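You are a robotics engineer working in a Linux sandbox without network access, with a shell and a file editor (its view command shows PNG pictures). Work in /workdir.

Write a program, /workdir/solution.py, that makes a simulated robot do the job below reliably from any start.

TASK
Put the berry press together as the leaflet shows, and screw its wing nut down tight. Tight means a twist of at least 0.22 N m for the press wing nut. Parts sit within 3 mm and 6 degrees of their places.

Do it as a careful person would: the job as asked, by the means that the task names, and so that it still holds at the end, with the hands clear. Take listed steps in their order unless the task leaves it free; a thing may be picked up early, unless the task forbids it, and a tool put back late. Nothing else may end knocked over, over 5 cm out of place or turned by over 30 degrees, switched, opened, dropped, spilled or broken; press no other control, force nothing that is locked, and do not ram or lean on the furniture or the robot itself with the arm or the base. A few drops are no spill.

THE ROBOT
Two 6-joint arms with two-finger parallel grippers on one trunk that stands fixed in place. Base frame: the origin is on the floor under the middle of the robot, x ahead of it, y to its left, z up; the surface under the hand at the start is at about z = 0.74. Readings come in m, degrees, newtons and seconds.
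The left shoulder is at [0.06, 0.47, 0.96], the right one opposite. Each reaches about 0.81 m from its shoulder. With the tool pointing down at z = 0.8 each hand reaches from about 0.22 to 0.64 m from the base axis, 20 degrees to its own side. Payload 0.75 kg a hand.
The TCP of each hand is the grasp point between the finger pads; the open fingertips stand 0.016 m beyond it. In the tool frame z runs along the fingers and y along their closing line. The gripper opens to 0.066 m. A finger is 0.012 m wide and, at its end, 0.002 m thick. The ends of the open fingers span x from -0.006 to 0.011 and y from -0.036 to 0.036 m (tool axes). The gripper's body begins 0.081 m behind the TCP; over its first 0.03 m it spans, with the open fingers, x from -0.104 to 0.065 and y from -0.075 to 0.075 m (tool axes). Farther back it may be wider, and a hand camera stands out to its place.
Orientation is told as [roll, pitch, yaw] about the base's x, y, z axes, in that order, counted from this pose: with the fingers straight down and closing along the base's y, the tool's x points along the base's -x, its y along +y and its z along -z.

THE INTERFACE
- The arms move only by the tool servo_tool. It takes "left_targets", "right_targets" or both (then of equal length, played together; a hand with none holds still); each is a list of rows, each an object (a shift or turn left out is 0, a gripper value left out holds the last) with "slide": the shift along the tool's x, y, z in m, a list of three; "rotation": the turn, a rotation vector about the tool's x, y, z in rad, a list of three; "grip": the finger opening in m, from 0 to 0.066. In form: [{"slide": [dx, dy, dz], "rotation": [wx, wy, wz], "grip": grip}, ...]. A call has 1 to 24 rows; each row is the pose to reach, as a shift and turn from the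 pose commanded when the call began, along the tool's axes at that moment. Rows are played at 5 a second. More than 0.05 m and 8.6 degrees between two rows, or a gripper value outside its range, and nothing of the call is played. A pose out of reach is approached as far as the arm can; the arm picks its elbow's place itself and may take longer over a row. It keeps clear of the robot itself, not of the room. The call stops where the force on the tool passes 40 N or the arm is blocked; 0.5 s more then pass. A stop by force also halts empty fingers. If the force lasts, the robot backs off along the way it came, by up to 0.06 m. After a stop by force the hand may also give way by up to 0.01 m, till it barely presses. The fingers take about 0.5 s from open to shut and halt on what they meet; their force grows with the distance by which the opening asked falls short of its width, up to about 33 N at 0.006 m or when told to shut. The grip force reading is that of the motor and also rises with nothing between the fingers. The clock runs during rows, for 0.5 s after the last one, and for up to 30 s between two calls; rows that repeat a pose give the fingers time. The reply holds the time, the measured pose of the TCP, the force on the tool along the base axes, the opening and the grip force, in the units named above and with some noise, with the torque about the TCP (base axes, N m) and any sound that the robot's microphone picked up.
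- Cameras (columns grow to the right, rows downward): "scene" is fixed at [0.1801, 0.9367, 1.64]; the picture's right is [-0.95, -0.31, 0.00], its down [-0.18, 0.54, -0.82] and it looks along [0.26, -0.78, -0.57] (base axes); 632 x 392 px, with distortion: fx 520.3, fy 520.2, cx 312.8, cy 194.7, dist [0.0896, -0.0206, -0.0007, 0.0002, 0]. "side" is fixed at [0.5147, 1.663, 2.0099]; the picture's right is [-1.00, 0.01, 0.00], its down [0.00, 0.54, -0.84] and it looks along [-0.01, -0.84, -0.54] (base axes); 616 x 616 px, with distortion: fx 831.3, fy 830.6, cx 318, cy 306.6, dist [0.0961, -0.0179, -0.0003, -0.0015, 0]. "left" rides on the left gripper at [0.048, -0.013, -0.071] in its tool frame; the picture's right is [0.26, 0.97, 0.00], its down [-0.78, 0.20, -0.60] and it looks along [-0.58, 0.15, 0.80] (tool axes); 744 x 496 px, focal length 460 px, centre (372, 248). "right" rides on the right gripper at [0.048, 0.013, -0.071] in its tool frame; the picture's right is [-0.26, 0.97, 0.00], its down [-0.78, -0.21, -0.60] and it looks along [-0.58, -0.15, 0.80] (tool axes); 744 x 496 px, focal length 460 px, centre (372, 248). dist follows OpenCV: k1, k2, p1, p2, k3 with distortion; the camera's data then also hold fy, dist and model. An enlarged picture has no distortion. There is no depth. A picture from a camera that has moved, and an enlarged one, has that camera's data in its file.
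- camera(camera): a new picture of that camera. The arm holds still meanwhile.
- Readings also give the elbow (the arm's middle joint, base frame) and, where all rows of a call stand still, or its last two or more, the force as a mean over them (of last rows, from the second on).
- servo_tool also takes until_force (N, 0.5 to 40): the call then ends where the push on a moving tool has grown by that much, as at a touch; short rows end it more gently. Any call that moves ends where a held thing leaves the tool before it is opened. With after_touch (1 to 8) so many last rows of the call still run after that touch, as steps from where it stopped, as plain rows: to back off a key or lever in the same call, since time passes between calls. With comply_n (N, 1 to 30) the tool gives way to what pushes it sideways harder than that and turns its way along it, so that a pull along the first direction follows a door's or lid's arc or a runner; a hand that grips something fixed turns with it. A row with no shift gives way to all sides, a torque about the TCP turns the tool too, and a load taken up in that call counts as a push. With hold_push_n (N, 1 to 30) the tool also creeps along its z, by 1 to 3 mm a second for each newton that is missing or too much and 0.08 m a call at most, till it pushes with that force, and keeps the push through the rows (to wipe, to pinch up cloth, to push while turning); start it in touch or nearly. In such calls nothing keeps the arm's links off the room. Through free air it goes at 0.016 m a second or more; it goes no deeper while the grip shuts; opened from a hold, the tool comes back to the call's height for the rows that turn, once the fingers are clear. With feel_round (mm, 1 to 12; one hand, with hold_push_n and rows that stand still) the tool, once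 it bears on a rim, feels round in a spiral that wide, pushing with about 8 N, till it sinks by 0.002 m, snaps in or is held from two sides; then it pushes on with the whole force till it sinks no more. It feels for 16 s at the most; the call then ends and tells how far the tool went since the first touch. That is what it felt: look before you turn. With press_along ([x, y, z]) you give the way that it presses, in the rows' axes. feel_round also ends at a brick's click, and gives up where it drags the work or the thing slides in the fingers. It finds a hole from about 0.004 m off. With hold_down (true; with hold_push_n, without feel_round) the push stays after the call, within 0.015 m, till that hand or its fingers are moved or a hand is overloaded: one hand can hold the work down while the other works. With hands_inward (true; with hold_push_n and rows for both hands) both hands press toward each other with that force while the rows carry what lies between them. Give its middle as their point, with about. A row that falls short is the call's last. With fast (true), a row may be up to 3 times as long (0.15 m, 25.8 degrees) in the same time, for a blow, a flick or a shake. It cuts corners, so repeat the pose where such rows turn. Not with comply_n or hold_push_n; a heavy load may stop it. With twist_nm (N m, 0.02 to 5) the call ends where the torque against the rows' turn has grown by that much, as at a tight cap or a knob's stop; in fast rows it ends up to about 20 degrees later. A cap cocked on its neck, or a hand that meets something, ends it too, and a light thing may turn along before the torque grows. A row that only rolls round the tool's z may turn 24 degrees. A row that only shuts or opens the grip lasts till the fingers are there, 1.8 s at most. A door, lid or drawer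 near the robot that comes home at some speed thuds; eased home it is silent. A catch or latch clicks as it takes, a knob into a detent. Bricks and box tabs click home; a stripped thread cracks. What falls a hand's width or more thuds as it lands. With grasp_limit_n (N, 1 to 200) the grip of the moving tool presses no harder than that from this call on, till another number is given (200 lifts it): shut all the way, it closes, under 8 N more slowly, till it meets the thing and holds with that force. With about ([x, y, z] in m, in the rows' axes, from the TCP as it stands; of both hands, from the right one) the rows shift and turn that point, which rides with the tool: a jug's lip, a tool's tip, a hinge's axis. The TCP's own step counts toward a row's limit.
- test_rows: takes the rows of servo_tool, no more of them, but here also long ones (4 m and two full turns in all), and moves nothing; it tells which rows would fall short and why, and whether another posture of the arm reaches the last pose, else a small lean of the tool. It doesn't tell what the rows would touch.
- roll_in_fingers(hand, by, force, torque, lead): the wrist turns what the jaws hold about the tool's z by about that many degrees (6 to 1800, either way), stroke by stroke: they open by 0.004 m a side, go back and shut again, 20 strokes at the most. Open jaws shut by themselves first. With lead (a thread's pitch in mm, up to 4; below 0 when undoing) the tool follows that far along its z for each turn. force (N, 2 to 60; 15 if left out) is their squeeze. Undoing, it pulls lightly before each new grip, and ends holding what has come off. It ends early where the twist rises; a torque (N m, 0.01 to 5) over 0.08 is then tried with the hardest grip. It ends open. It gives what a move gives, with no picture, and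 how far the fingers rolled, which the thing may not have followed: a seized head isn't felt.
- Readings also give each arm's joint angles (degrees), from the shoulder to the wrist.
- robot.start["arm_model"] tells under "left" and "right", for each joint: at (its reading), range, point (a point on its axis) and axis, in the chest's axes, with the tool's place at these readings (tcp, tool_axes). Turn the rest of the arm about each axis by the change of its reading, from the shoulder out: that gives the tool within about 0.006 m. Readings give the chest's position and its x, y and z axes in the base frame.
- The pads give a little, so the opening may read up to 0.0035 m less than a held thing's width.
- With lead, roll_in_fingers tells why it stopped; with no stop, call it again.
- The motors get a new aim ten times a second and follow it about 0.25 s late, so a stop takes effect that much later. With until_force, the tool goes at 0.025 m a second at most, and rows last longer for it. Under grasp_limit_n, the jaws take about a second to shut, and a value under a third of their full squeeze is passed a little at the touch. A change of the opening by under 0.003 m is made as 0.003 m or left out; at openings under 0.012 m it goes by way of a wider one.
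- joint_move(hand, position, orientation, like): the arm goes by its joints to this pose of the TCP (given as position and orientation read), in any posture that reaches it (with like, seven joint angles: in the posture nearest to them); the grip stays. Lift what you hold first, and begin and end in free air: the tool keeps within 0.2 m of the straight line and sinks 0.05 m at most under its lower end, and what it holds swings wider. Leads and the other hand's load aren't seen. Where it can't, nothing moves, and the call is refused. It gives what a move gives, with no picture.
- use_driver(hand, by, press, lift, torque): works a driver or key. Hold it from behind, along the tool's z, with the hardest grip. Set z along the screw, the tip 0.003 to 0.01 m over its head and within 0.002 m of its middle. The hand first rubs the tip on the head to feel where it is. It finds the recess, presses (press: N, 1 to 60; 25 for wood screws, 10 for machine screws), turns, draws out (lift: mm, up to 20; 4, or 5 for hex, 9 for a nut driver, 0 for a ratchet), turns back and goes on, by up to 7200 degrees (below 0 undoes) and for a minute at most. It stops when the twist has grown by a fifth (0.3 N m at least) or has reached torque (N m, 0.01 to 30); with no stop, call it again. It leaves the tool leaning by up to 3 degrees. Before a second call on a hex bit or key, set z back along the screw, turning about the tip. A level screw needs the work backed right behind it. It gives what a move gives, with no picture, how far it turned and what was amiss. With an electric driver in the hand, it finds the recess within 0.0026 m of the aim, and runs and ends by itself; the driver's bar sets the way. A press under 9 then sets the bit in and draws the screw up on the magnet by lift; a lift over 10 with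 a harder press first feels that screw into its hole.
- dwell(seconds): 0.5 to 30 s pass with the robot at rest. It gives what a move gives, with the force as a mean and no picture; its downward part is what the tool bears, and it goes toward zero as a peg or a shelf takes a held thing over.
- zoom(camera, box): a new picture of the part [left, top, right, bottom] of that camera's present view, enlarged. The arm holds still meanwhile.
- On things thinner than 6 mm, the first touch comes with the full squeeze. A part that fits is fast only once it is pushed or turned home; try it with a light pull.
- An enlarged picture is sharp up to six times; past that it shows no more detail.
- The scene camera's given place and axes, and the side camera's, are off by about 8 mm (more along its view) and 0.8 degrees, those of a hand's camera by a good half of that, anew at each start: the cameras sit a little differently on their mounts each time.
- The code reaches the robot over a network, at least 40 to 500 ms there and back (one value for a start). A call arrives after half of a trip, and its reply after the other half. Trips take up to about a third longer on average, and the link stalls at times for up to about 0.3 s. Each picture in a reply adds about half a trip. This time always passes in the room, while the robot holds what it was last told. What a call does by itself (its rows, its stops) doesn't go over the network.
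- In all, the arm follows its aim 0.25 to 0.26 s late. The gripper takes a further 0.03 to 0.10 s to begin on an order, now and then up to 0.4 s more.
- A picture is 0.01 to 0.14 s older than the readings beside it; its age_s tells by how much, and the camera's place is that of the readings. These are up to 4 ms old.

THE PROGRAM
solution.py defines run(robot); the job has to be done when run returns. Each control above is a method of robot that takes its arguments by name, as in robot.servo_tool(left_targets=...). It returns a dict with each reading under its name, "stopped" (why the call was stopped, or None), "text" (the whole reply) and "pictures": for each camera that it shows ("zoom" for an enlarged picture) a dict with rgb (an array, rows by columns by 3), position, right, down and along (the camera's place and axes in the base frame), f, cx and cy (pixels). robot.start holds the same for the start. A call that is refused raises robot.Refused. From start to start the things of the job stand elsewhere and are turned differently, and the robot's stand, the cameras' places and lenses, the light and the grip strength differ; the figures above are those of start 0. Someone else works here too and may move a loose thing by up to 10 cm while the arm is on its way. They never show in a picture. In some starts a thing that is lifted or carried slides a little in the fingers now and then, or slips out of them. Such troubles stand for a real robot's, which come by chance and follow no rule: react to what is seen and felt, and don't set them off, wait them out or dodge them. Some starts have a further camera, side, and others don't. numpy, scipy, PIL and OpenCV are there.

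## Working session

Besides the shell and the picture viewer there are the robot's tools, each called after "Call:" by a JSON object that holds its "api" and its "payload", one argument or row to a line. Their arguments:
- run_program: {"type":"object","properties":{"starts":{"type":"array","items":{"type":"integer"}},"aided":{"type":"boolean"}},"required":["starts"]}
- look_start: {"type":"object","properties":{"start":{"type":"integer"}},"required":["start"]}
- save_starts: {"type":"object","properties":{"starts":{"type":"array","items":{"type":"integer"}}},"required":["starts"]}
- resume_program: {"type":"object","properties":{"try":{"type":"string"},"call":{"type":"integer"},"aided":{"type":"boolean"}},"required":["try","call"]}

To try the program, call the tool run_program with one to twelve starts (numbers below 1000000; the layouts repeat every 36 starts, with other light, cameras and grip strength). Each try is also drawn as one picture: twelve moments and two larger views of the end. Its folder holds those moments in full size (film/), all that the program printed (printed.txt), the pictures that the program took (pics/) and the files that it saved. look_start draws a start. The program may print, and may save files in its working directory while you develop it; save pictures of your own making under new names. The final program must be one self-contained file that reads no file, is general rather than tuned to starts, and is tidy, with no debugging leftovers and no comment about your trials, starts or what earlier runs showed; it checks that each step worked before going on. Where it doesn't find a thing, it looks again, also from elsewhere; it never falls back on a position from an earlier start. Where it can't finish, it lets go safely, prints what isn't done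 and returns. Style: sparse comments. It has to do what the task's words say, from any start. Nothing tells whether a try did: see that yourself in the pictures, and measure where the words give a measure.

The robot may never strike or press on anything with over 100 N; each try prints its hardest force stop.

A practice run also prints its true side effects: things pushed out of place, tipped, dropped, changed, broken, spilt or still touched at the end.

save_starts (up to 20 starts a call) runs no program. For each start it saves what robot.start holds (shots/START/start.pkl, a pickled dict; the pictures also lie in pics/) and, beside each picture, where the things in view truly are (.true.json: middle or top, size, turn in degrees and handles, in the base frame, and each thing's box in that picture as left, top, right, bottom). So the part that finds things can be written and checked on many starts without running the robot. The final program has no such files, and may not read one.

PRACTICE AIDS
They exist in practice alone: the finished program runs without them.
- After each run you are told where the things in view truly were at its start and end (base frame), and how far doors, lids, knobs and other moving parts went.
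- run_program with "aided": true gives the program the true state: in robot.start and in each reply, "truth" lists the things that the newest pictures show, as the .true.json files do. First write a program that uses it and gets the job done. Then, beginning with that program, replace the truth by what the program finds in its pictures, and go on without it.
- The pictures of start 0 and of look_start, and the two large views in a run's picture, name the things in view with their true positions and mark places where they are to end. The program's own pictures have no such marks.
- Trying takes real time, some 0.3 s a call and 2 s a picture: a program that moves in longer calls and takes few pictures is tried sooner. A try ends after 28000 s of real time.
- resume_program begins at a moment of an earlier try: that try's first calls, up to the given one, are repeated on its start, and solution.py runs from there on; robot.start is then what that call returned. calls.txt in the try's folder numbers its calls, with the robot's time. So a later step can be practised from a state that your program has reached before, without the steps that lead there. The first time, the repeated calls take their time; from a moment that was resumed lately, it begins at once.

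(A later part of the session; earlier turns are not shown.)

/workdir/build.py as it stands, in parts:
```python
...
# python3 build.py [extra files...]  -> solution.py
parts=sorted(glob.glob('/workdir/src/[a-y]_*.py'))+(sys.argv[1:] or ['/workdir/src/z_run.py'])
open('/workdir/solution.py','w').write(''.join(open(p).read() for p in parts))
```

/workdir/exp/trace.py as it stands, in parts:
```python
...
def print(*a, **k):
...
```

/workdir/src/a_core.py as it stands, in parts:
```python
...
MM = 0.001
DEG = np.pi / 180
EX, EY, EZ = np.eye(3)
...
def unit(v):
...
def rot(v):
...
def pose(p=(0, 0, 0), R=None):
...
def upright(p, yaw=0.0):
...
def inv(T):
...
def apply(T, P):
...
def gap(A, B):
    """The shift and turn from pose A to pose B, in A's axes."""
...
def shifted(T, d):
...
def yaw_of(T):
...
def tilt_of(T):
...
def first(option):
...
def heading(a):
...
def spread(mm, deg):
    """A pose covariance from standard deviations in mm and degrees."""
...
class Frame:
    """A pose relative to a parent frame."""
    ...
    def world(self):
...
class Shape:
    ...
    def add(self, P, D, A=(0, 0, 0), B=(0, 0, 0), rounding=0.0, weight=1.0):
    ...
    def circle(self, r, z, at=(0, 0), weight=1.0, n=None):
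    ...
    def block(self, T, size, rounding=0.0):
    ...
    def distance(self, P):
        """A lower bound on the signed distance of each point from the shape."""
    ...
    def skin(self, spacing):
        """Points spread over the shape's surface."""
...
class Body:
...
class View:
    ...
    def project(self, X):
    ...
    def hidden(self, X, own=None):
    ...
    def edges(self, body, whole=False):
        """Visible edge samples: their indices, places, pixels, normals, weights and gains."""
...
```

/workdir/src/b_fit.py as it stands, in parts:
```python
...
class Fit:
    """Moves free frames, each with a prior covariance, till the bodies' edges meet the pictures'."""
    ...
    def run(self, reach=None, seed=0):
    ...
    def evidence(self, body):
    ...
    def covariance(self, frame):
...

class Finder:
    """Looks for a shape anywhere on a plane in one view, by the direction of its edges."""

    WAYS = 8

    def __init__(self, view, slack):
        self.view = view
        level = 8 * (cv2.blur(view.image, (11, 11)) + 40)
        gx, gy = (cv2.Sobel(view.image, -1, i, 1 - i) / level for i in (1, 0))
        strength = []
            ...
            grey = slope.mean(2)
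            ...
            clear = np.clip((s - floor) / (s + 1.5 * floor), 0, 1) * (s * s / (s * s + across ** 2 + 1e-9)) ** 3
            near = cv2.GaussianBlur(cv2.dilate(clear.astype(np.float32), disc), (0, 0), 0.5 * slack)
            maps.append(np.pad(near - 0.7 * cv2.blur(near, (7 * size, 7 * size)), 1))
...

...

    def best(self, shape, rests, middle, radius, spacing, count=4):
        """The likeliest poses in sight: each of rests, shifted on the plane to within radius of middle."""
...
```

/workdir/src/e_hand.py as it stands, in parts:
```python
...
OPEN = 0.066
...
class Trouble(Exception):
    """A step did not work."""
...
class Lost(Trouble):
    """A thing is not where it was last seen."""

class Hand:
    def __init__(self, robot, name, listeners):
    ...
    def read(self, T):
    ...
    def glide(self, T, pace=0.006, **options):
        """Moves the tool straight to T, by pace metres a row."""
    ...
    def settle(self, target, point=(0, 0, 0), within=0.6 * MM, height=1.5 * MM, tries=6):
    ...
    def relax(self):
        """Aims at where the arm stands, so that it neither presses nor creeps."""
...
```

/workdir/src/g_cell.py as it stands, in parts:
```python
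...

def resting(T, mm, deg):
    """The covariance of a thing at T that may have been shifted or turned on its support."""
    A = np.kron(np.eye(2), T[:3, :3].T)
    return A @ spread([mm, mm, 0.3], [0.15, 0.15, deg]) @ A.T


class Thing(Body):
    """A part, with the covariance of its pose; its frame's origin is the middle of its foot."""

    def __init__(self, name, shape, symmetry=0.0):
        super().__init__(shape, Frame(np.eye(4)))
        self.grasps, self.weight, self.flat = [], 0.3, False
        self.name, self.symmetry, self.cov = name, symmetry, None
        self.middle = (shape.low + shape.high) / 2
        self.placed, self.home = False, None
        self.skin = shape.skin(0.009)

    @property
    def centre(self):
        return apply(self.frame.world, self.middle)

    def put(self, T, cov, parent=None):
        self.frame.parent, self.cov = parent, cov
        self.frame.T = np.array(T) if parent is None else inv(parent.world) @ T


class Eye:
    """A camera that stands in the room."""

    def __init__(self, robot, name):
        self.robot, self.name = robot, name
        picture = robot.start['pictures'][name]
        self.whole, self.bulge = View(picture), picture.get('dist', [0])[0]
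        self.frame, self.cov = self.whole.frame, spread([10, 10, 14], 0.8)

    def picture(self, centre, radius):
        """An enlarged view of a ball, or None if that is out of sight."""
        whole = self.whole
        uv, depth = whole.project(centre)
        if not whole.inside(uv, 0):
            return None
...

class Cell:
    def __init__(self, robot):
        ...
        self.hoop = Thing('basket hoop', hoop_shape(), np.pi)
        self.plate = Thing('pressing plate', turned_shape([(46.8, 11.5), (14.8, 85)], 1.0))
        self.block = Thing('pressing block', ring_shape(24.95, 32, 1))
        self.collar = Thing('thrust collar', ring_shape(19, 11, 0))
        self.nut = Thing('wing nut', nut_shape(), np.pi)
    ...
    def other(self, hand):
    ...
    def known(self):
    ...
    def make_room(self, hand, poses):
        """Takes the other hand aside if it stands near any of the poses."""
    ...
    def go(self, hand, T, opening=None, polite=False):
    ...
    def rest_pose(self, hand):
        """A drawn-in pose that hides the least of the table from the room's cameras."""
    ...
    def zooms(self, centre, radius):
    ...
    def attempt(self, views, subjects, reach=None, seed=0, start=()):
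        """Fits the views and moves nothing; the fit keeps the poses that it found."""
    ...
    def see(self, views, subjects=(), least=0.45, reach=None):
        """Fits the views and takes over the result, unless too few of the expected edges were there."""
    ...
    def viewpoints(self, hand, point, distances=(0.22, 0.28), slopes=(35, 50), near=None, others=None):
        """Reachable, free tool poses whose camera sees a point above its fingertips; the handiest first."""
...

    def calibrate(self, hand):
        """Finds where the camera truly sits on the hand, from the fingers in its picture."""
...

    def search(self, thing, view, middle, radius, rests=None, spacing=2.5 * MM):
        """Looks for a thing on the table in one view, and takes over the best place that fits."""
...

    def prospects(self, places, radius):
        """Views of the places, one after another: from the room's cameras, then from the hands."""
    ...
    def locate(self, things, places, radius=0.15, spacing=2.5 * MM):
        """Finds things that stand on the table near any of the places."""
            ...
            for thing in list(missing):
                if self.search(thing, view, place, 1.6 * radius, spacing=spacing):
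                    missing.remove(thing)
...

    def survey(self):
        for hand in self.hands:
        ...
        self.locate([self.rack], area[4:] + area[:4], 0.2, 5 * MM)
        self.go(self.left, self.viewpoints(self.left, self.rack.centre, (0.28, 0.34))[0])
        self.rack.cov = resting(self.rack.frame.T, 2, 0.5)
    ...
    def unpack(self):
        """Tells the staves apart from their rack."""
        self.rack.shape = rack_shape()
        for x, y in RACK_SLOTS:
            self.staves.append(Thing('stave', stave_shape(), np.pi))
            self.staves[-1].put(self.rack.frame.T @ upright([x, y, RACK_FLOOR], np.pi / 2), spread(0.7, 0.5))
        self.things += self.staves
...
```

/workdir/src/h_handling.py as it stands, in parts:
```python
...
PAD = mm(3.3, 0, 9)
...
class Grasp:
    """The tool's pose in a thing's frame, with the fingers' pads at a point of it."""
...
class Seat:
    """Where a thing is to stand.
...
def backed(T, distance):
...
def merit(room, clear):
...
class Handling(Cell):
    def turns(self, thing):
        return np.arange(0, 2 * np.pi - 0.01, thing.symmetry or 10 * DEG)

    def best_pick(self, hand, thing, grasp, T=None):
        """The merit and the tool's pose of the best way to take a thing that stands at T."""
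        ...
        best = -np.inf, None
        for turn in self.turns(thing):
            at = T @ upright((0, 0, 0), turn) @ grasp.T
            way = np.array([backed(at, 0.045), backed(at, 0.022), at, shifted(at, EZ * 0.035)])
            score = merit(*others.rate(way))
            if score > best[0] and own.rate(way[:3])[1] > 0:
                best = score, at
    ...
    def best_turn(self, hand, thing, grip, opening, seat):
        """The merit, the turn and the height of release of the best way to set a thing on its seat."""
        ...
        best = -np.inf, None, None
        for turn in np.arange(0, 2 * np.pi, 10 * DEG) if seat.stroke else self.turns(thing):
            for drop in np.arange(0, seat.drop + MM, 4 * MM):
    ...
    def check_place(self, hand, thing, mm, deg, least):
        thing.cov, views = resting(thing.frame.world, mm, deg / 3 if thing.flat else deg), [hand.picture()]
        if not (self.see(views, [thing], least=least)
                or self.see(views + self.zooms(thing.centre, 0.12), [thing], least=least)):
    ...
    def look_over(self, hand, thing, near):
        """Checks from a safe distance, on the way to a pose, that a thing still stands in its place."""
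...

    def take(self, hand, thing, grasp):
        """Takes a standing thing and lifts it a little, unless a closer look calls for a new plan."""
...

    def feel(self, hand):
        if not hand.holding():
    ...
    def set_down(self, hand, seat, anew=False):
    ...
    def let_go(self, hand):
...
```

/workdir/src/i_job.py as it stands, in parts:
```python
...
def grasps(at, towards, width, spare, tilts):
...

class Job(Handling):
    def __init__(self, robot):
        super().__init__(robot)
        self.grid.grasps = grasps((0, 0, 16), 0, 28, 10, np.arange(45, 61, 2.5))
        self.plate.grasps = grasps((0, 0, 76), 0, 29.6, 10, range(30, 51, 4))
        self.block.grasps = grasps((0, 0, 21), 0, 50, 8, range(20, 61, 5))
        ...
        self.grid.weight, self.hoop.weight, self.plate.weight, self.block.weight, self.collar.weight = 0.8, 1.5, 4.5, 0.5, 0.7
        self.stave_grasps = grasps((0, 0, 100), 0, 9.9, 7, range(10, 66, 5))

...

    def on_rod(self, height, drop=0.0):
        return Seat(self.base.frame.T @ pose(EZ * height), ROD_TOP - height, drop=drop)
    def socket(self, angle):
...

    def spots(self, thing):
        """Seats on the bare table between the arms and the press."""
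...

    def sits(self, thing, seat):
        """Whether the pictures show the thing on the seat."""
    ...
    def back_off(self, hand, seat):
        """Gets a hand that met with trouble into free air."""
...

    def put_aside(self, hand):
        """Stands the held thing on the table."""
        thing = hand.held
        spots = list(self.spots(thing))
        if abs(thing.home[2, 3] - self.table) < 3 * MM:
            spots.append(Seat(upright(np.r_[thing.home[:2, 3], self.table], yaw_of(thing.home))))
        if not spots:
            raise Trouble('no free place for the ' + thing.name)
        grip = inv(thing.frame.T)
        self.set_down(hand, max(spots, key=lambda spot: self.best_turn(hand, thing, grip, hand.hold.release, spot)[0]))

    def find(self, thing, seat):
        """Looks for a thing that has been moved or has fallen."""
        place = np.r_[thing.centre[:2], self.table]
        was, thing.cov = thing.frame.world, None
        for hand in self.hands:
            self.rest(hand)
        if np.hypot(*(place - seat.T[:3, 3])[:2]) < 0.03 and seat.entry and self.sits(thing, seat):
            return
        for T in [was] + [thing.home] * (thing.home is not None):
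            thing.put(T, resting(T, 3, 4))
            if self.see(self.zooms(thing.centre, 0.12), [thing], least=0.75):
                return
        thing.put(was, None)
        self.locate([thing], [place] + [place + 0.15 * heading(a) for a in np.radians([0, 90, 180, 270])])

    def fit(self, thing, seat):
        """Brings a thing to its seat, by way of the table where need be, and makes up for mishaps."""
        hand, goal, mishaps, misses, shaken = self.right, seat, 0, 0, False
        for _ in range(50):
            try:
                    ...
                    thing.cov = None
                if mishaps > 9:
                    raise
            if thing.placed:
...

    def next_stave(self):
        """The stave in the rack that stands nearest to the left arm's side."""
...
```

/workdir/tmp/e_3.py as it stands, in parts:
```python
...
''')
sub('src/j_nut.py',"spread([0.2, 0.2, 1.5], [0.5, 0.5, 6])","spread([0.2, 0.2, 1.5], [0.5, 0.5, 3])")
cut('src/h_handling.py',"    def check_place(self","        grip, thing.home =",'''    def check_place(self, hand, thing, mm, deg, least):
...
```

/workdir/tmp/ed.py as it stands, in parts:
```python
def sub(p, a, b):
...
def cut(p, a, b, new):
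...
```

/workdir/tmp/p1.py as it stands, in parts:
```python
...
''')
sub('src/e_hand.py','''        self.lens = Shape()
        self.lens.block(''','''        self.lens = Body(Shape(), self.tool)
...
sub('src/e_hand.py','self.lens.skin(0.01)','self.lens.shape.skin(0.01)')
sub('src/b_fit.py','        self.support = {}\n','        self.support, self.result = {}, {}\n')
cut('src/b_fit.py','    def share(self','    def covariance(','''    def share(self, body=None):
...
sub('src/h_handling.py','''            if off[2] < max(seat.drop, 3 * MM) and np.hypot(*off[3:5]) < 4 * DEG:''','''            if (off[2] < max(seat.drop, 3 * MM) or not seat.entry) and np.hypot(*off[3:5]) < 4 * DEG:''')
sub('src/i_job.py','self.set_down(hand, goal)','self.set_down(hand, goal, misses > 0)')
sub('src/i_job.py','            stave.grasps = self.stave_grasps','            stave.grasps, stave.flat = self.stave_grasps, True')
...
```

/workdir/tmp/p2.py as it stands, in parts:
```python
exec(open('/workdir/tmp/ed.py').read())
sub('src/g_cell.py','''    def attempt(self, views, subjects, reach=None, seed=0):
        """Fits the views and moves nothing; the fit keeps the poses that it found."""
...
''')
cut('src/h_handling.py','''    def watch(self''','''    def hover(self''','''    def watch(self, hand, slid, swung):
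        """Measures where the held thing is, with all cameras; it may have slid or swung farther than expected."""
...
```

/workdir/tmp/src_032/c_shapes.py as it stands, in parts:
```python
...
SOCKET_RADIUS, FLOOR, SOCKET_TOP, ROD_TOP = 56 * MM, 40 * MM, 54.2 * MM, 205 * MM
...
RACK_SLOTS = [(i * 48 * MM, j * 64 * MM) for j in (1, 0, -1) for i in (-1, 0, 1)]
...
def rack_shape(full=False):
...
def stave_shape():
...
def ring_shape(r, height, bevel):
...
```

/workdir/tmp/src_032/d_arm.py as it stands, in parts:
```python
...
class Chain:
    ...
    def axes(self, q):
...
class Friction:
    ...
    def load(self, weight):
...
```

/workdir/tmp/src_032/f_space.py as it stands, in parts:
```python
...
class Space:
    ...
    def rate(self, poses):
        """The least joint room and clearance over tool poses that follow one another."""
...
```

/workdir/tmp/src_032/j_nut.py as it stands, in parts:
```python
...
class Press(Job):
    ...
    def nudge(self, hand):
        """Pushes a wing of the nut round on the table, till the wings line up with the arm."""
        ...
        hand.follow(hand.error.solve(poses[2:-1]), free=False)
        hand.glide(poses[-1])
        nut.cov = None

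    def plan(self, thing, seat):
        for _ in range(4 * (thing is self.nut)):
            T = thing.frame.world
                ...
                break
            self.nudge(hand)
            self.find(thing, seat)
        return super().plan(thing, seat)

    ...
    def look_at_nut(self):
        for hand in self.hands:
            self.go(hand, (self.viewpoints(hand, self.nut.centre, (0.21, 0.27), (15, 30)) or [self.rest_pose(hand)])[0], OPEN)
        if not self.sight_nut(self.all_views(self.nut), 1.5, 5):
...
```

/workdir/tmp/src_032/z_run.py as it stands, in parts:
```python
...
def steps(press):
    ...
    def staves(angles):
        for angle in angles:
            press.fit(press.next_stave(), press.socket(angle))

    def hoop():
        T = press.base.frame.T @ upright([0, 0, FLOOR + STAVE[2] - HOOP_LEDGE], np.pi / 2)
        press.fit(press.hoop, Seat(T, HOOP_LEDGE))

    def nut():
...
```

View /workdir/tmp/m.png

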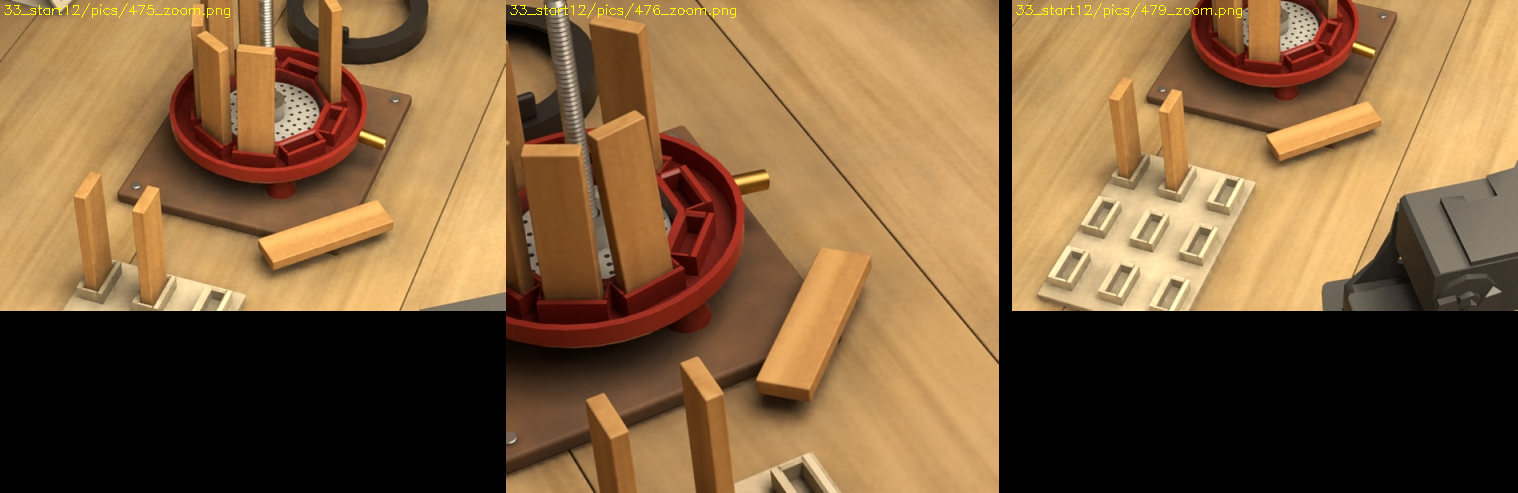

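```bash
cd /workdir && cp -r src tmp/src_033 && cat > tmp/p3.py <<'EOF'
exec(open('/workdir/tmp/ed.py').read())
# --- finder
sub('src/b_fit.py','''    """Looks for a shape anywhere on a plane in one view, by the direction of its edges."""

    WAYS = 8

    def __init__(self, view, slack):
        self.view = view
''','''    """Looks for a shape anywhere on a plane in one view, by the direction of edges that no known body explains."""

    WAYS = 8

    def __init__(self, view, middle, spacing, known=()):
        self.view, self.middle, self.spacing = view, middle, spacing
        slack = np.clip(0.65 * spacing * view.f / view.project(middle)[1], 1, 12)
        unexplained = np.ones(view.image.shape[:2], np.uint8)
        for body in known:
            for u, v in np.rint(view.edges(body)[2]):
                cv2.circle(unexplained, (int(u), int(v)), 3, 0, -1)
''')
sub('src/b_fit.py','cv2.dilate(clear.astype(np.float32), disc)','cv2.dilate(clear.astype(np.float32) * unexplained, disc)')
cut('src/b_fit.py','    def best(self, shape',None,'''    def best(self, shape, rests, radius, count=4):
        """The likeliest poses in sight: each of rests, shifted on the plane to within radius of the middle."""
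        view, spacing = self.view, self.spacing
        tile = np.arange(-10, 10) * spacing
        shifts = np.stack(np.meshgrid(tile, tile, [0.0]), -1).reshape(-1, 3)
        n, found = int(radius / (20 * spacing) + 0.5), []
        for i, j in np.ndindex(2 * n + 1, 2 * n + 1):
            d = np.array([i - n, j - n, 0]) * 20 * spacing
            centres = self.middle + d + shifts + apply(rests[0], (shape.low + shape.high) / 2)
            uv, depth = view.project(centres)
            inside = (np.linalg.norm(d + shifts, axis=1) < radius) & (depth > 0.05) & view.inside(uv)
            inside[inside] = ~view.hidden((centres + 0.1 * unit(view.frame.world[:3, 3] - centres))[inside])
            if inside.any():
                for rest in rests:
                    T = shifted(rest, self.middle + d)
                    scores = self.scores(shape, T, shifts[inside])
                    found.append((scores.max(), shifted(T, shifts[inside][scores.argmax()])))
        return distinct(found, count, 4 * spacing)
''')
sub('src/b_fit.py','''class Finder:''','''def distinct(options, count, apart):
    """The best of some rated poses, without those that are much like a better one."""
    chosen = []
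    for score, T in sorted(options, key=first, reverse=True):
        if all((np.abs(gap(T, other)) > [apart] * 3 + [0.2] * 3).any() for _, other in chosen):
            chosen.append((score, T))
        if len(chosen) == count:
            break
    return chosen


class Finder:''')

# --- things
cut('src/g_cell.py','def resting(','class Eye:','''def resting(T, mm, deg):
    """The covariance of a thing at T that may have been shifted or turned on its support."""
    A = np.kron(np.eye(2), T[:3, :3].T)
    height, lean = (0.3, 0.15) if tilt_of(T) < 3 * DEG else (0.8, 1.0)
    return A @ spread([mm, mm, height], [lean, lean, deg]) @ A.T


def pivoted(point, R, mm, deg):
    """The covariance of a pose that may have shifted along the axes R, and turned about them at a point."""
    A = np.block([[R, np.cross(point, R.T).T], [np.zeros((3, 3)), R]])
    return A @ spread(mm, deg) @ A.T


class Thing(Body):
    """A part, with the covariance of its pose; its frame's origin is the middle of its foot.

    symmetry: the turn after which it looks the same (0: round); tumbles: tilts and rolls in which it may come to lie.
    """

    def __init__(self, name, shape, symmetry=0.0, tumbles=((15, 0),), reversible=False, flat=False):
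        super().__init__(shape, Frame(np.eye(4)))
        self.name, self.symmetry, self.tumbles, self.reversible, self.flat = name, symmetry, tumbles, reversible, flat
        self.grasps, self.rescues, self.weight = [], [], 0.3
        self.middle, self.skin = (shape.low + shape.high) / 2, shape.skin(0.009)
        self.cov, self.home, self.placed = None, None, False

    @property
    def centre(self):
        return apply(self.frame.world, self.middle)

    def put(self, T, cov, parent=None):
        self.frame.parent, self.cov = parent, cov
        self.frame.T = np.array(T) if parent is None else inv(parent.world) @ T

    def turns(self):
        return np.arange(0, 2 * np.pi - 0.01, self.symmetry or 10 * DEG)

    def likenesses(self):
        """The changes of pose that leave the thing as it is."""
        ends = [np.eye(4)] + [pose(2 * self.middle, rot(EX * np.pi))] * self.reversible
        return [end @ upright((0, 0, 0), turn) for end in ends for turn in self.turns()]

    def rests(self, tumbles=((0, 0),), pitch=15 * DEG):
        """Poses in which the thing lies on the plane z = 0, with its middle above the origin."""
        poses = []
        for tilt, roll in tumbles:
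            period = (self.symmetry or pitch) if tilt == 0 else np.pi if tilt == 90 and self.reversible else 2 * np.pi
            for yaw in np.arange(0, period - 0.01, pitch):
                R = rot(EZ * yaw) @ rot(EX * tilt * DEG) @ rot(EZ * roll * DEG)
                poses.append(pose(-R @ self.middle * [1, 1, 0] - EZ * (self.skin @ R[2]).min(), R))
        return poses


''')
sub('src/g_cell.py',"(14.8, 85)], 1.0))","(14.8, 85)], 1.0), tumbles=((15, 0), (114, 0)))")
sub('src/g_cell.py',"ring_shape(24.95, 32, 1))","ring_shape(24.95, 32, 1), tumbles=((15, 0), (90, 0)), reversible=True)")
sub('src/g_cell.py',"ring_shape(19, 11, 0))","ring_shape(19, 11, 0), reversible=True)")
cut('src/g_cell.py','    def search(self','    def prospects(','''    def search(self, thing, view, middle, radius, spacing):
        """Looks for a thing that stands on the table in one view, and takes over the best place that fits."""
        finder, reach = Finder(view, np.r_[middle[:2], self.table], spacing), 4 * spacing * view.f / view.project(middle)[1]
        was, best, thing.cov = (thing.frame.world, thing.cov), (0.66, None), None
        self.stage([view], [])
        for score, T in finder.best(thing.shape, thing.rests(), radius):
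            if score < 0.24:
                break
            thing.put(T, resting(T, 5, 8))
            fit = self.attempt([view], [thing], reach)
            share, amount = fit.share(thing)
            view.bodies, view.screens = [thing], []
            share *= min(1, 1.4 * amount / view.edges(thing, whole=True)[4].sum())
            if share > best[0]:
                best = share, fit.result[thing.frame]
        if best[1] is not None:
            thing.put(best[1], resting(best[1], 5, 8))
            if self.see([view], [thing], reach=reach):
                return True
        thing.put(*was)
        return False

''')
sub('src/g_cell.py','1.6 * radius, spacing=spacing)','1.6 * radius, spacing)')
sub('src/g_cell.py','''    def survey(self):''','''    def still(self, view):
        """Pins a view down, with all that stands in its way now, so that the hands may move on."""
        self.see([view])
        view.frame = Frame(view.frame.world)
        view.bodies, view.screens = [], [Body(b.shape, Frame(b.frame.world)) for b in view.bodies + view.screens]
        return view

    def views_of(self, place):
        """Still views of a place from the room's cameras and from two or three poses of the hands."""
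        views, taken = [self.still(view) for view in self.zooms(place, 0.16)], []
        near, far = sorted(self.hands, key=lambda hand: np.linalg.norm(hand.chain.shoulder - place))
        for hand in (near, near, far):
            poses = self.viewpoints(hand, place, (0.26, 0.32), (48, 62))
            if poses:
                taken.append(max(poses, key=lambda T: min([np.linalg.norm((T - U)[:3, 3]) for U in taken], default=0)))
                self.go(hand, taken[-1], OPEN)
                views.append(self.still(hand.picture()))
                self.rest(hand)
        return views

    def track_down(self, thing, views, place, guesses=()):
        """Looks for a thing in any pose and at any height near a place, in still views from several sides."""
        finders = [Finder(view, place, 4 * MM, [b for b in view.screens if b.shape is thing.shape]) for view in views]

        def candidates(rests):
            found = []
            for finder in finders:
                for _, T in finder.best(thing.shape, rests, 0.16, 30):
                    ray = finder.view.frame.T[:3, 3] - apply(T, thing.middle)
                    shifts = np.outer(np.arange(0, min(0.2, 0.5 * ray[2]), 3 * MM) / ray[2], ray)
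                    scores = sum(other.scores(thing.shape, T, shifts) for other in finders)
                    found.append((scores.max(), shifted(T, shifts[scores.argmax()])))
            return [T for _, T in distinct(found, 6, 8 * MM)]

        def trial(T, seed):
            free = {view.frame: spread(0.3, 0.06) for view in views}
            for mm, deg in ((4, [6, 6, 12]), (1.5, [2, 2, 5])):
                thing.put(T, None)
                fit = Fit(views, {thing.frame: pivoted(thing.middle, np.eye(3), mm, deg), **free}).run(seed=seed)
                T = thing.frame.T
                for frame, prior in zip(fit.frames, fit.prior):
                    frame.T = prior
            seen = sum(share > 0.55 and amount > 20 for share, amount in fit.support.values())
            above = apply(T, thing.skin)[:, 2].min() > self.table - 4 * MM
            return fit.evidence(thing) * (seen > 1 and above), fit.share()[0], T, fit.covariance(thing.frame)

        for view in views:
            view.bodies = [thing]
        best = 0, 0
        for stage in (lambda: guesses, lambda: candidates(thing.rests()),
                      lambda: candidates(thing.rests(thing.tumbles, 7.5 * DEG))):
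            best = max([best] + [trial(T, seed) for T in stage() for seed in range(2)], key=first)
            if best[1] > 0.75:
                break
        if best[1] > 0.58:
            thing.put(*best[2:])
        return best[1] > 0.58

    def survey(self):''')
sub('src/g_cell.py','''        self.rack.shape = rack_shape()
        for x, y in RACK_SLOTS:
            self.staves.append(Thing('stave', stave_shape(), np.pi))
''','''        self.rack.shape, shape = rack_shape(), stave_shape()
        tumbles = [(90, 0), (90, 90), (78, 0), (78, 90), (65, 0), (50, 0), (35, 0), (20, 0)]
        for x, y in RACK_SLOTS:
            self.staves.append(Thing('stave', shape, np.pi, tumbles, reversible=True, flat=True))
''')

# --- handling
cut('src/h_handling.py','    def turns(self, thing)','    def best_pick','')
sub('src/h_handling.py','''        for turn in self.turns(thing):
            at = T @ upright((0, 0, 0), turn) @ grasp.T
            way = np.array([backed(at, 0.045), backed(at, 0.022), at, shifted(at, EZ * 0.035)])
            score = merit(*others.rate(way))
''','''        for likeness in thing.likenesses():
            at = T @ likeness @ grasp.T
            way = np.array([backed(at, 0.045), backed(at, 0.022), at, shifted(at, EZ * 0.035)])
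            score = merit(*others.rate(way)) if at[2, 2] < -0.3 else -np.inf
''')
sub('src/h_handling.py','else self.turns(thing):','else thing.turns():')
sub('src/h_handling.py','''        thing.cov, views = resting(thing.frame.world, mm, deg / 3 if thing.flat else deg), [hand.picture()]
''','''        T, views = thing.frame.world, [hand.picture()]
        thing.cov = resting(T, mm, deg / 3 if thing.flat and tilt_of(T) < 10 * DEG else deg)
''')
cut('src/h_handling.py','    def take(self','    def feel(self','''    def take(self, hand, thing, grasp, rise=0.035):
        """Takes a thing and lifts it a little, unless a closer look calls for a new plan."""
        at, was = self.best_pick(hand, thing, grasp)[1], thing.frame.world
        self.make_room(hand, [at, backed(at, 0.045)])
        self.look_over(hand, thing, at)
        at = self.best_pick(hand, thing, grasp)[1]
        if at is None or np.abs(gap(was, thing.frame.world)[3:]).max() > 15 * DEG:
            return
        thing.frame.T = thing.home = at @ inv(grasp.T)
        self.go(hand, backed(at, 0.045), grasp.opening)
        self.check_place(hand, thing, 2, 2, 0.5)
        hand.hold = grasp
        hand.glide(backed(thing.frame.world @ grasp.T, 0.02))
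        self.check_place(hand, thing, 1.5, 1.5, 0.45)
        at = thing.frame.world @ grasp.T
        hand.glide(at, relax=False)
        hand.settle(apply(at, PAD), PAD, 1.0 * MM, 1.2 * MM, 3)
        hand.relax()
        hand.grip(0, 5)
        if not -4.5 * MM < hand.width - grasp.width < 2.5 * MM:
            raise Lost('the fingers missed the ' + thing.name)
        across = hand.tool.T[:3, 1]
        T = shifted(thing.frame.world, across * (across @ (apply(hand.tool.T, PAD) - apply(at, PAD))))
        thing.put(T, spread(0.7, 1), hand.tool)
        hand.held = thing
        if thing.flat:
            self.lay_flush(hand)
        if rise:
            hand.friction.load(thing.weight)
            hand.glide(shifted(hand.tool.T, EZ * rise), 0.005, free=False)
        self.feel(hand)

    def lay_flush(self, hand):
        """The pads turn a flat thing till its faces lie against them."""
        T = hand.held.frame.T
        face = T[:3, np.argmax(np.abs(T[1, :3]))]
        T = pose(PAD, rot(np.cross(face, EY) * np.sign(face[1]))) @ pose(-PAD) @ T
        hand.held.frame.T = shifted(T, -EY * T[1, 3])
        hand.held.cov = self.loosened(hand, [0.7, 0.15, 0.7], [0.3, 1, 0.3])

    def loosened(self, hand, mm, deg):
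        """The covariance of a held thing that may have shifted along, and turned about, the tool's axes."""
        back = inv(hand.held.frame.T)
        return pivoted(apply(back, PAD), back[:3, :3], mm, deg)

''')

# --- job
cut('src/i_job.py','''        self.stave_grasps = grasps''','    def on_rod(','''        self.plate.rescues = grasps((0, 0, 76), 0, 29.6, 10, both_ways(range(45, 106, 10)))
        self.block.rescues = grasps((0, 0, 21), 0, 50, 8, both_ways(range(40, 91, 10)))

    def unpack(self):
        super().unpack()
        standing = grasps((0, 0, 100), 0, 9.9, 7, range(10, 66, 5))
        lying = grasps((0, 0, 92), 0, 9.9, 7, both_ways(range(45, 136, 15)))
        for z, tilts in ((92, range(45, 136, 15)), (70, range(50, 131, 20))):
            lying += [Grasp(mm(0, -7 * np.sign(t), z), 90 * DEG, t * DEG, 30 * MM, 5 * MM) for t in both_ways(tilts)]
        for stave in self.staves:
            stave.grasps, stave.rescues = standing, lying

''')
sub('src/i_job.py','''class Job(Handling):''','''def both_ways(tilts):
    return [sign * tilt for tilt in tilts for sign in (1, -1)]


class Job(Handling):''')
cut('src/i_job.py','    def spots(self','    def sits(self','''    def spots(self, thing, asides=(0.05, 0.0, -0.05), tumble=(0, 0), pitch=15 * DEG):
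        """Seats on the bare table between the arms and the press."""
        rests, seats = thing.rests([tumble], pitch), []
        radius = np.hypot(*apply(rests[0], thing.skin)[:, :2].T).max()
        others = [t for t in self.known() if t is not thing]
        for aside in asides:
            place = self.base.frame.T[:3, 3] - EX * (0.16 + radius * (tumble[0] == 0)) + EY * aside
            if all(t.shape.distance(apply(inv(t.frame.world), [place + EZ * 0.005]))[0] > radius + 0.03 for t in others):
                seats += [Seat(shifted(rest, place)) for rest in rests]
        return seats

    def rescue_spots(self, thing):
        """Seats where a fallen thing can be stood up, and seats where it can be laid down handier first."""
        asides = (0.3, 0.2, 0.1, 0.0, -0.1)
        return self.spots(thing, asides, pitch=30 * DEG), self.spots(thing, asides, (90, 0), 30 * DEG) * thing.flat

    def choose(self, thing, grasps, seats, spots):
        """The merit, the hand, the grasp and the next seat: one of seats, or a spot from where they are in reach."""
        ways = [(hand, grasp) for hand in self.hands for grasp in grasps]

        def setting(hand, grasp, seats):
            return max([(self.best_turn(hand, thing, grasp.T, grasp.release, s)[0], s) for s in seats],
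                       key=first, default=(-np.inf, None))

        picks = [self.best_pick(hand, thing, grasp)[0] for hand, grasp in ways]
        if max(picks, default=-np.inf) == -np.inf:
            return -np.inf,
        ends = [setting(hand, grasp, seats) for hand, grasp in ways]
        sets = [end[0] - 0.3 * (abs(grasp.tilt) - 0.55) ** 2 for end, (_, grasp) in zip(ends, ways)]
        i = np.argmax(np.add(sets, picks))
        best = sets[i] + picks[i], *ways[i], ends[i][1]
        if best[0] < max(sets) - 1.0:
            firsts, seconds = ([i for i in np.argsort(scores)[::-1][:n] if scores[i] > -np.inf]
                               for scores, n in ((picks, 8), (sets, 3 + 5 * (len(seats) > 1))))
            for spot in spots:
                onward = max([sets[i] + self.best_pick(ways[i][0], thing, ways[i][1], spot.T)[0] for i in seconds],
                             default=-np.inf) - 0.7
                for i in firsts:
                    if onward + picks[i] > best[0]:
                        best = max(best, (onward + picks[i] + setting(*ways[i], [spot])[0], *ways[i], spot), key=first)
        return best

    def plan(self, thing, seat):
        """The hand, the grasp and the next seat on the way to the final one."""
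        best = self.choose(thing, thing.grasps, [seat], self.spots(thing))
        if best[0] < -2 and 10 * DEG < tilt_of(thing.frame.world) < 170 * DEG:
            best = max(best, self.choose(thing, thing.rescues, *self.rescue_spots(thing)), key=first)
        if best[0] == -np.inf:
            raise OutOfReach('the %s is out of reach' % thing.name)
        return best[1:]

''')
cut('src/i_job.py','    def put_aside(self','    def fit(self','''    def put_aside(self, hand):
        """Stands the held thing on the table, or lays it down where it cannot stand."""
        thing, grip = hand.held, inv(hand.held.frame.T)
        handy = self.spots(thing)
        if abs(thing.home[2, 3] - self.table) < 3 * MM:
            handy.append(Seat(upright(np.r_[thing.home[:2, 3], self.table], yaw_of(thing.home))))
        for spots in (handy, *self.rescue_spots(thing)):
            options = [(self.best_turn(hand, thing, grip, hand.hold.release, spot)[0], spot) for spot in spots]
            score, spot = max(options, key=first, default=(-np.inf, None))
            if score > -np.inf:
                return self.set_down(hand, spot)
        raise Trouble('no free place for the ' + thing.name)

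    def find(self, thing, seat):
        """Looks for a thing that has been moved or has fallen."""
        middle = np.r_[thing.centre[:2], self.table]
        guesses = [thing.frame.world] + [thing.home] * (thing.home is not None)
        thing.cov = None
        for hand in self.hands:
            self.rest(hand)
        if np.hypot(*(middle - seat.T[:3, 3])[:2]) < 0.03 and self.sits(thing, seat):
            return
        for place in [middle] + [middle + 0.18 * heading(a) for a in np.radians([180, 90, 270, 0])]:
            thing.put(guesses[0], None)
            if self.track_down(thing, self.views_of(place), place, guesses):
                return
        thing.put(guesses[0], None)
        raise Trouble('cannot find the ' + thing.name)

''')
sub('src/i_job.py','''                if mishaps > 9:
''','''                if mishaps > 9 or isinstance(trouble, OutOfReach):
''')
cut('src/i_job.py','    def next_stave',None,'''    def fill(self, angle):
        """Puts a stave into a socket: a stray one if it can be had, else the one nearest to the left arm's side."""
        def urgency(stave):
            return (tilt_of(stave.frame.world) > 10 * DEG) + 3 * stave.centre[1] - stave.centre[0]

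        for stave in sorted((s for s in self.staves if not s.placed), key=urgency, reverse=True):
            try:
                self.sockets[stave] = self.socket(angle)
                return self.fit(stave, self.sockets[stave])
            except OutOfReach:
                continue
        raise Trouble('no stave is within reach')

    def lean(self, stave, views):
        """How far a stave leans in its socket, or None if it is not there."""
        T, options = self.sockets[stave].T, []
        for lean, odds in ((0, 0), (4.5 * DEG, 9), (-4.5 * DEG, 9)):
            stave.put(T, spread(0.4, [3, 0.5, 0.7]))
            fit = self.attempt(views, [stave], reach=0, start={stave.frame: T @ pose(R=rot(EX * lean))})
            options.append((fit.evidence(stave) - odds, fit))
        fit = max(options, key=first)[1]
        stave.put(fit.result[stave.frame], spread(0.7, 0.7))
        return None if fit.evidence(stave) < 0 else tilt_of(inv(T) @ stave.frame.world)

    def straighten(self, stave):
        seat = self.sockets[stave]
        score, hand, grasp = max([(self.best_pick(h, stave, g)[0], h, g) for h in self.hands for g in stave.grasps], key=first)
        try:
            if score > -np.inf:
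                self.take(hand, stave, grasp, 0.0)
            if hand.held:
                T = stave.frame.world
                hand.glide(upright(T[:3, 3], yaw_of(T)) @ inv(stave.frame.T), 0.002, free=False)
                self.let_go(hand)
        except Trouble as trouble:
            print(trouble)
            hand.held = None
            stave.put(seat.T, spread(1, 1))
            self.back_off(hand, seat)

    def check_staves(self):
        """Sees to it that every stave still stands upright in its socket."""
        point = apply(self.base.frame.T, [0, 0, FLOOR + 0.07])
        for _ in range(3):
            for hand in self.hands:
                self.look_at(hand, point, (0.22, 0.28), (35, 50))
            views = [hand.picture() for hand in self.hands] + self.zooms(point, 0.12)
            self.see(views)
            leans = {stave: self.lean(stave, views) for stave in self.staves}
            amiss = [stave for stave, lean in leans.items() if lean is None or lean > 2 * DEG]
            if not amiss:
                return
            for stave in amiss:
                if leans[stave] is None:
                    stave.placed, stave.cov = False, None
                    self.fit(stave, self.sockets[stave])
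                else:
                    self.straighten(stave)
''')
sub('src/i_job.py','''        super().__init__(robot)
''','''        super().__init__(robot)
        self.sockets = {}
''')
sub('src/g_cell.py','''    def calibrate(self, hand):''','''    def look_at(self, hand, point, distances, slopes):
        self.go(hand, (self.viewpoints(hand, point, distances, slopes) or [self.rest_pose(hand)])[0], OPEN)

    def calibrate(self, hand):''')
sub('src/g_cell.py','self.go(self.left, self.viewpoints(self.left, self.rack.centre, (0.28, 0.34))[0])','self.look_at(self.left, self.rack.centre, (0.28, 0.34), (35, 50))')
sub('src/j_nut.py','self.go(hand, (self.viewpoints(hand, self.nut.centre, (0.21, 0.27), (15, 30)) or [self.rest_pose(hand)])[0], OPEN)','self.look_at(hand, self.nut.centre, (0.21, 0.27), (15, 30))')
sub('src/j_nut.py','''        hand.glide(poses[-1])
        nut.cov = None
''','''        hand.glide(poses[-1])
        nut.cov = None
        self.rest(hand)
        self.locate([nut], [nut.centre])
''')
sub('src/j_nut.py','''            self.nudge(hand)
            self.find(thing, seat)
''','''            self.nudge(hand)
''')
sub('src/e_hand.py','''class Hand:''','''class OutOfReach(Trouble):
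    """No hand can get hold of a thing."""


class Hand:''')
sub('src/z_run.py','''            press.fit(press.next_stave(), press.socket(angle))
''','''            press.fill(angle)
''')
sub('src/z_run.py','''    def hoop():
''','''    def hoop():
        press.check_staves()
''')
EOF
python3 tmp/p3.py && echo ok; grep -n "self.rest(hand)" src/j_nut.py; sed -n 1,12p exp/full.py
```

```text
ok
51:        self.rest(hand)

_steps_fit = Job.fit
def _fit(self, thing, seat):
    _steps_fit(self, thing, seat)
    self.count = getattr(self, 'count', 0) + 1
    snap(self, '%02d' % sum(t.placed for t in self.things))
Job.fit = _fit
wrap_method(Press, 'nudge', lambda c, r, t, h: note('nudged', h.name))
wrap_method(Press, 'sits', lambda c, r, t, th, seat: th is c.nut and note('SITS', r, th.name, in_base(c, th), truth_of(c, th)))
wrap_method(Job, 'find', lambda c, r, t, th, seat: note('FOUND', th.name, in_base(c, th), truth_of(c, th)))

def run(robot):
```

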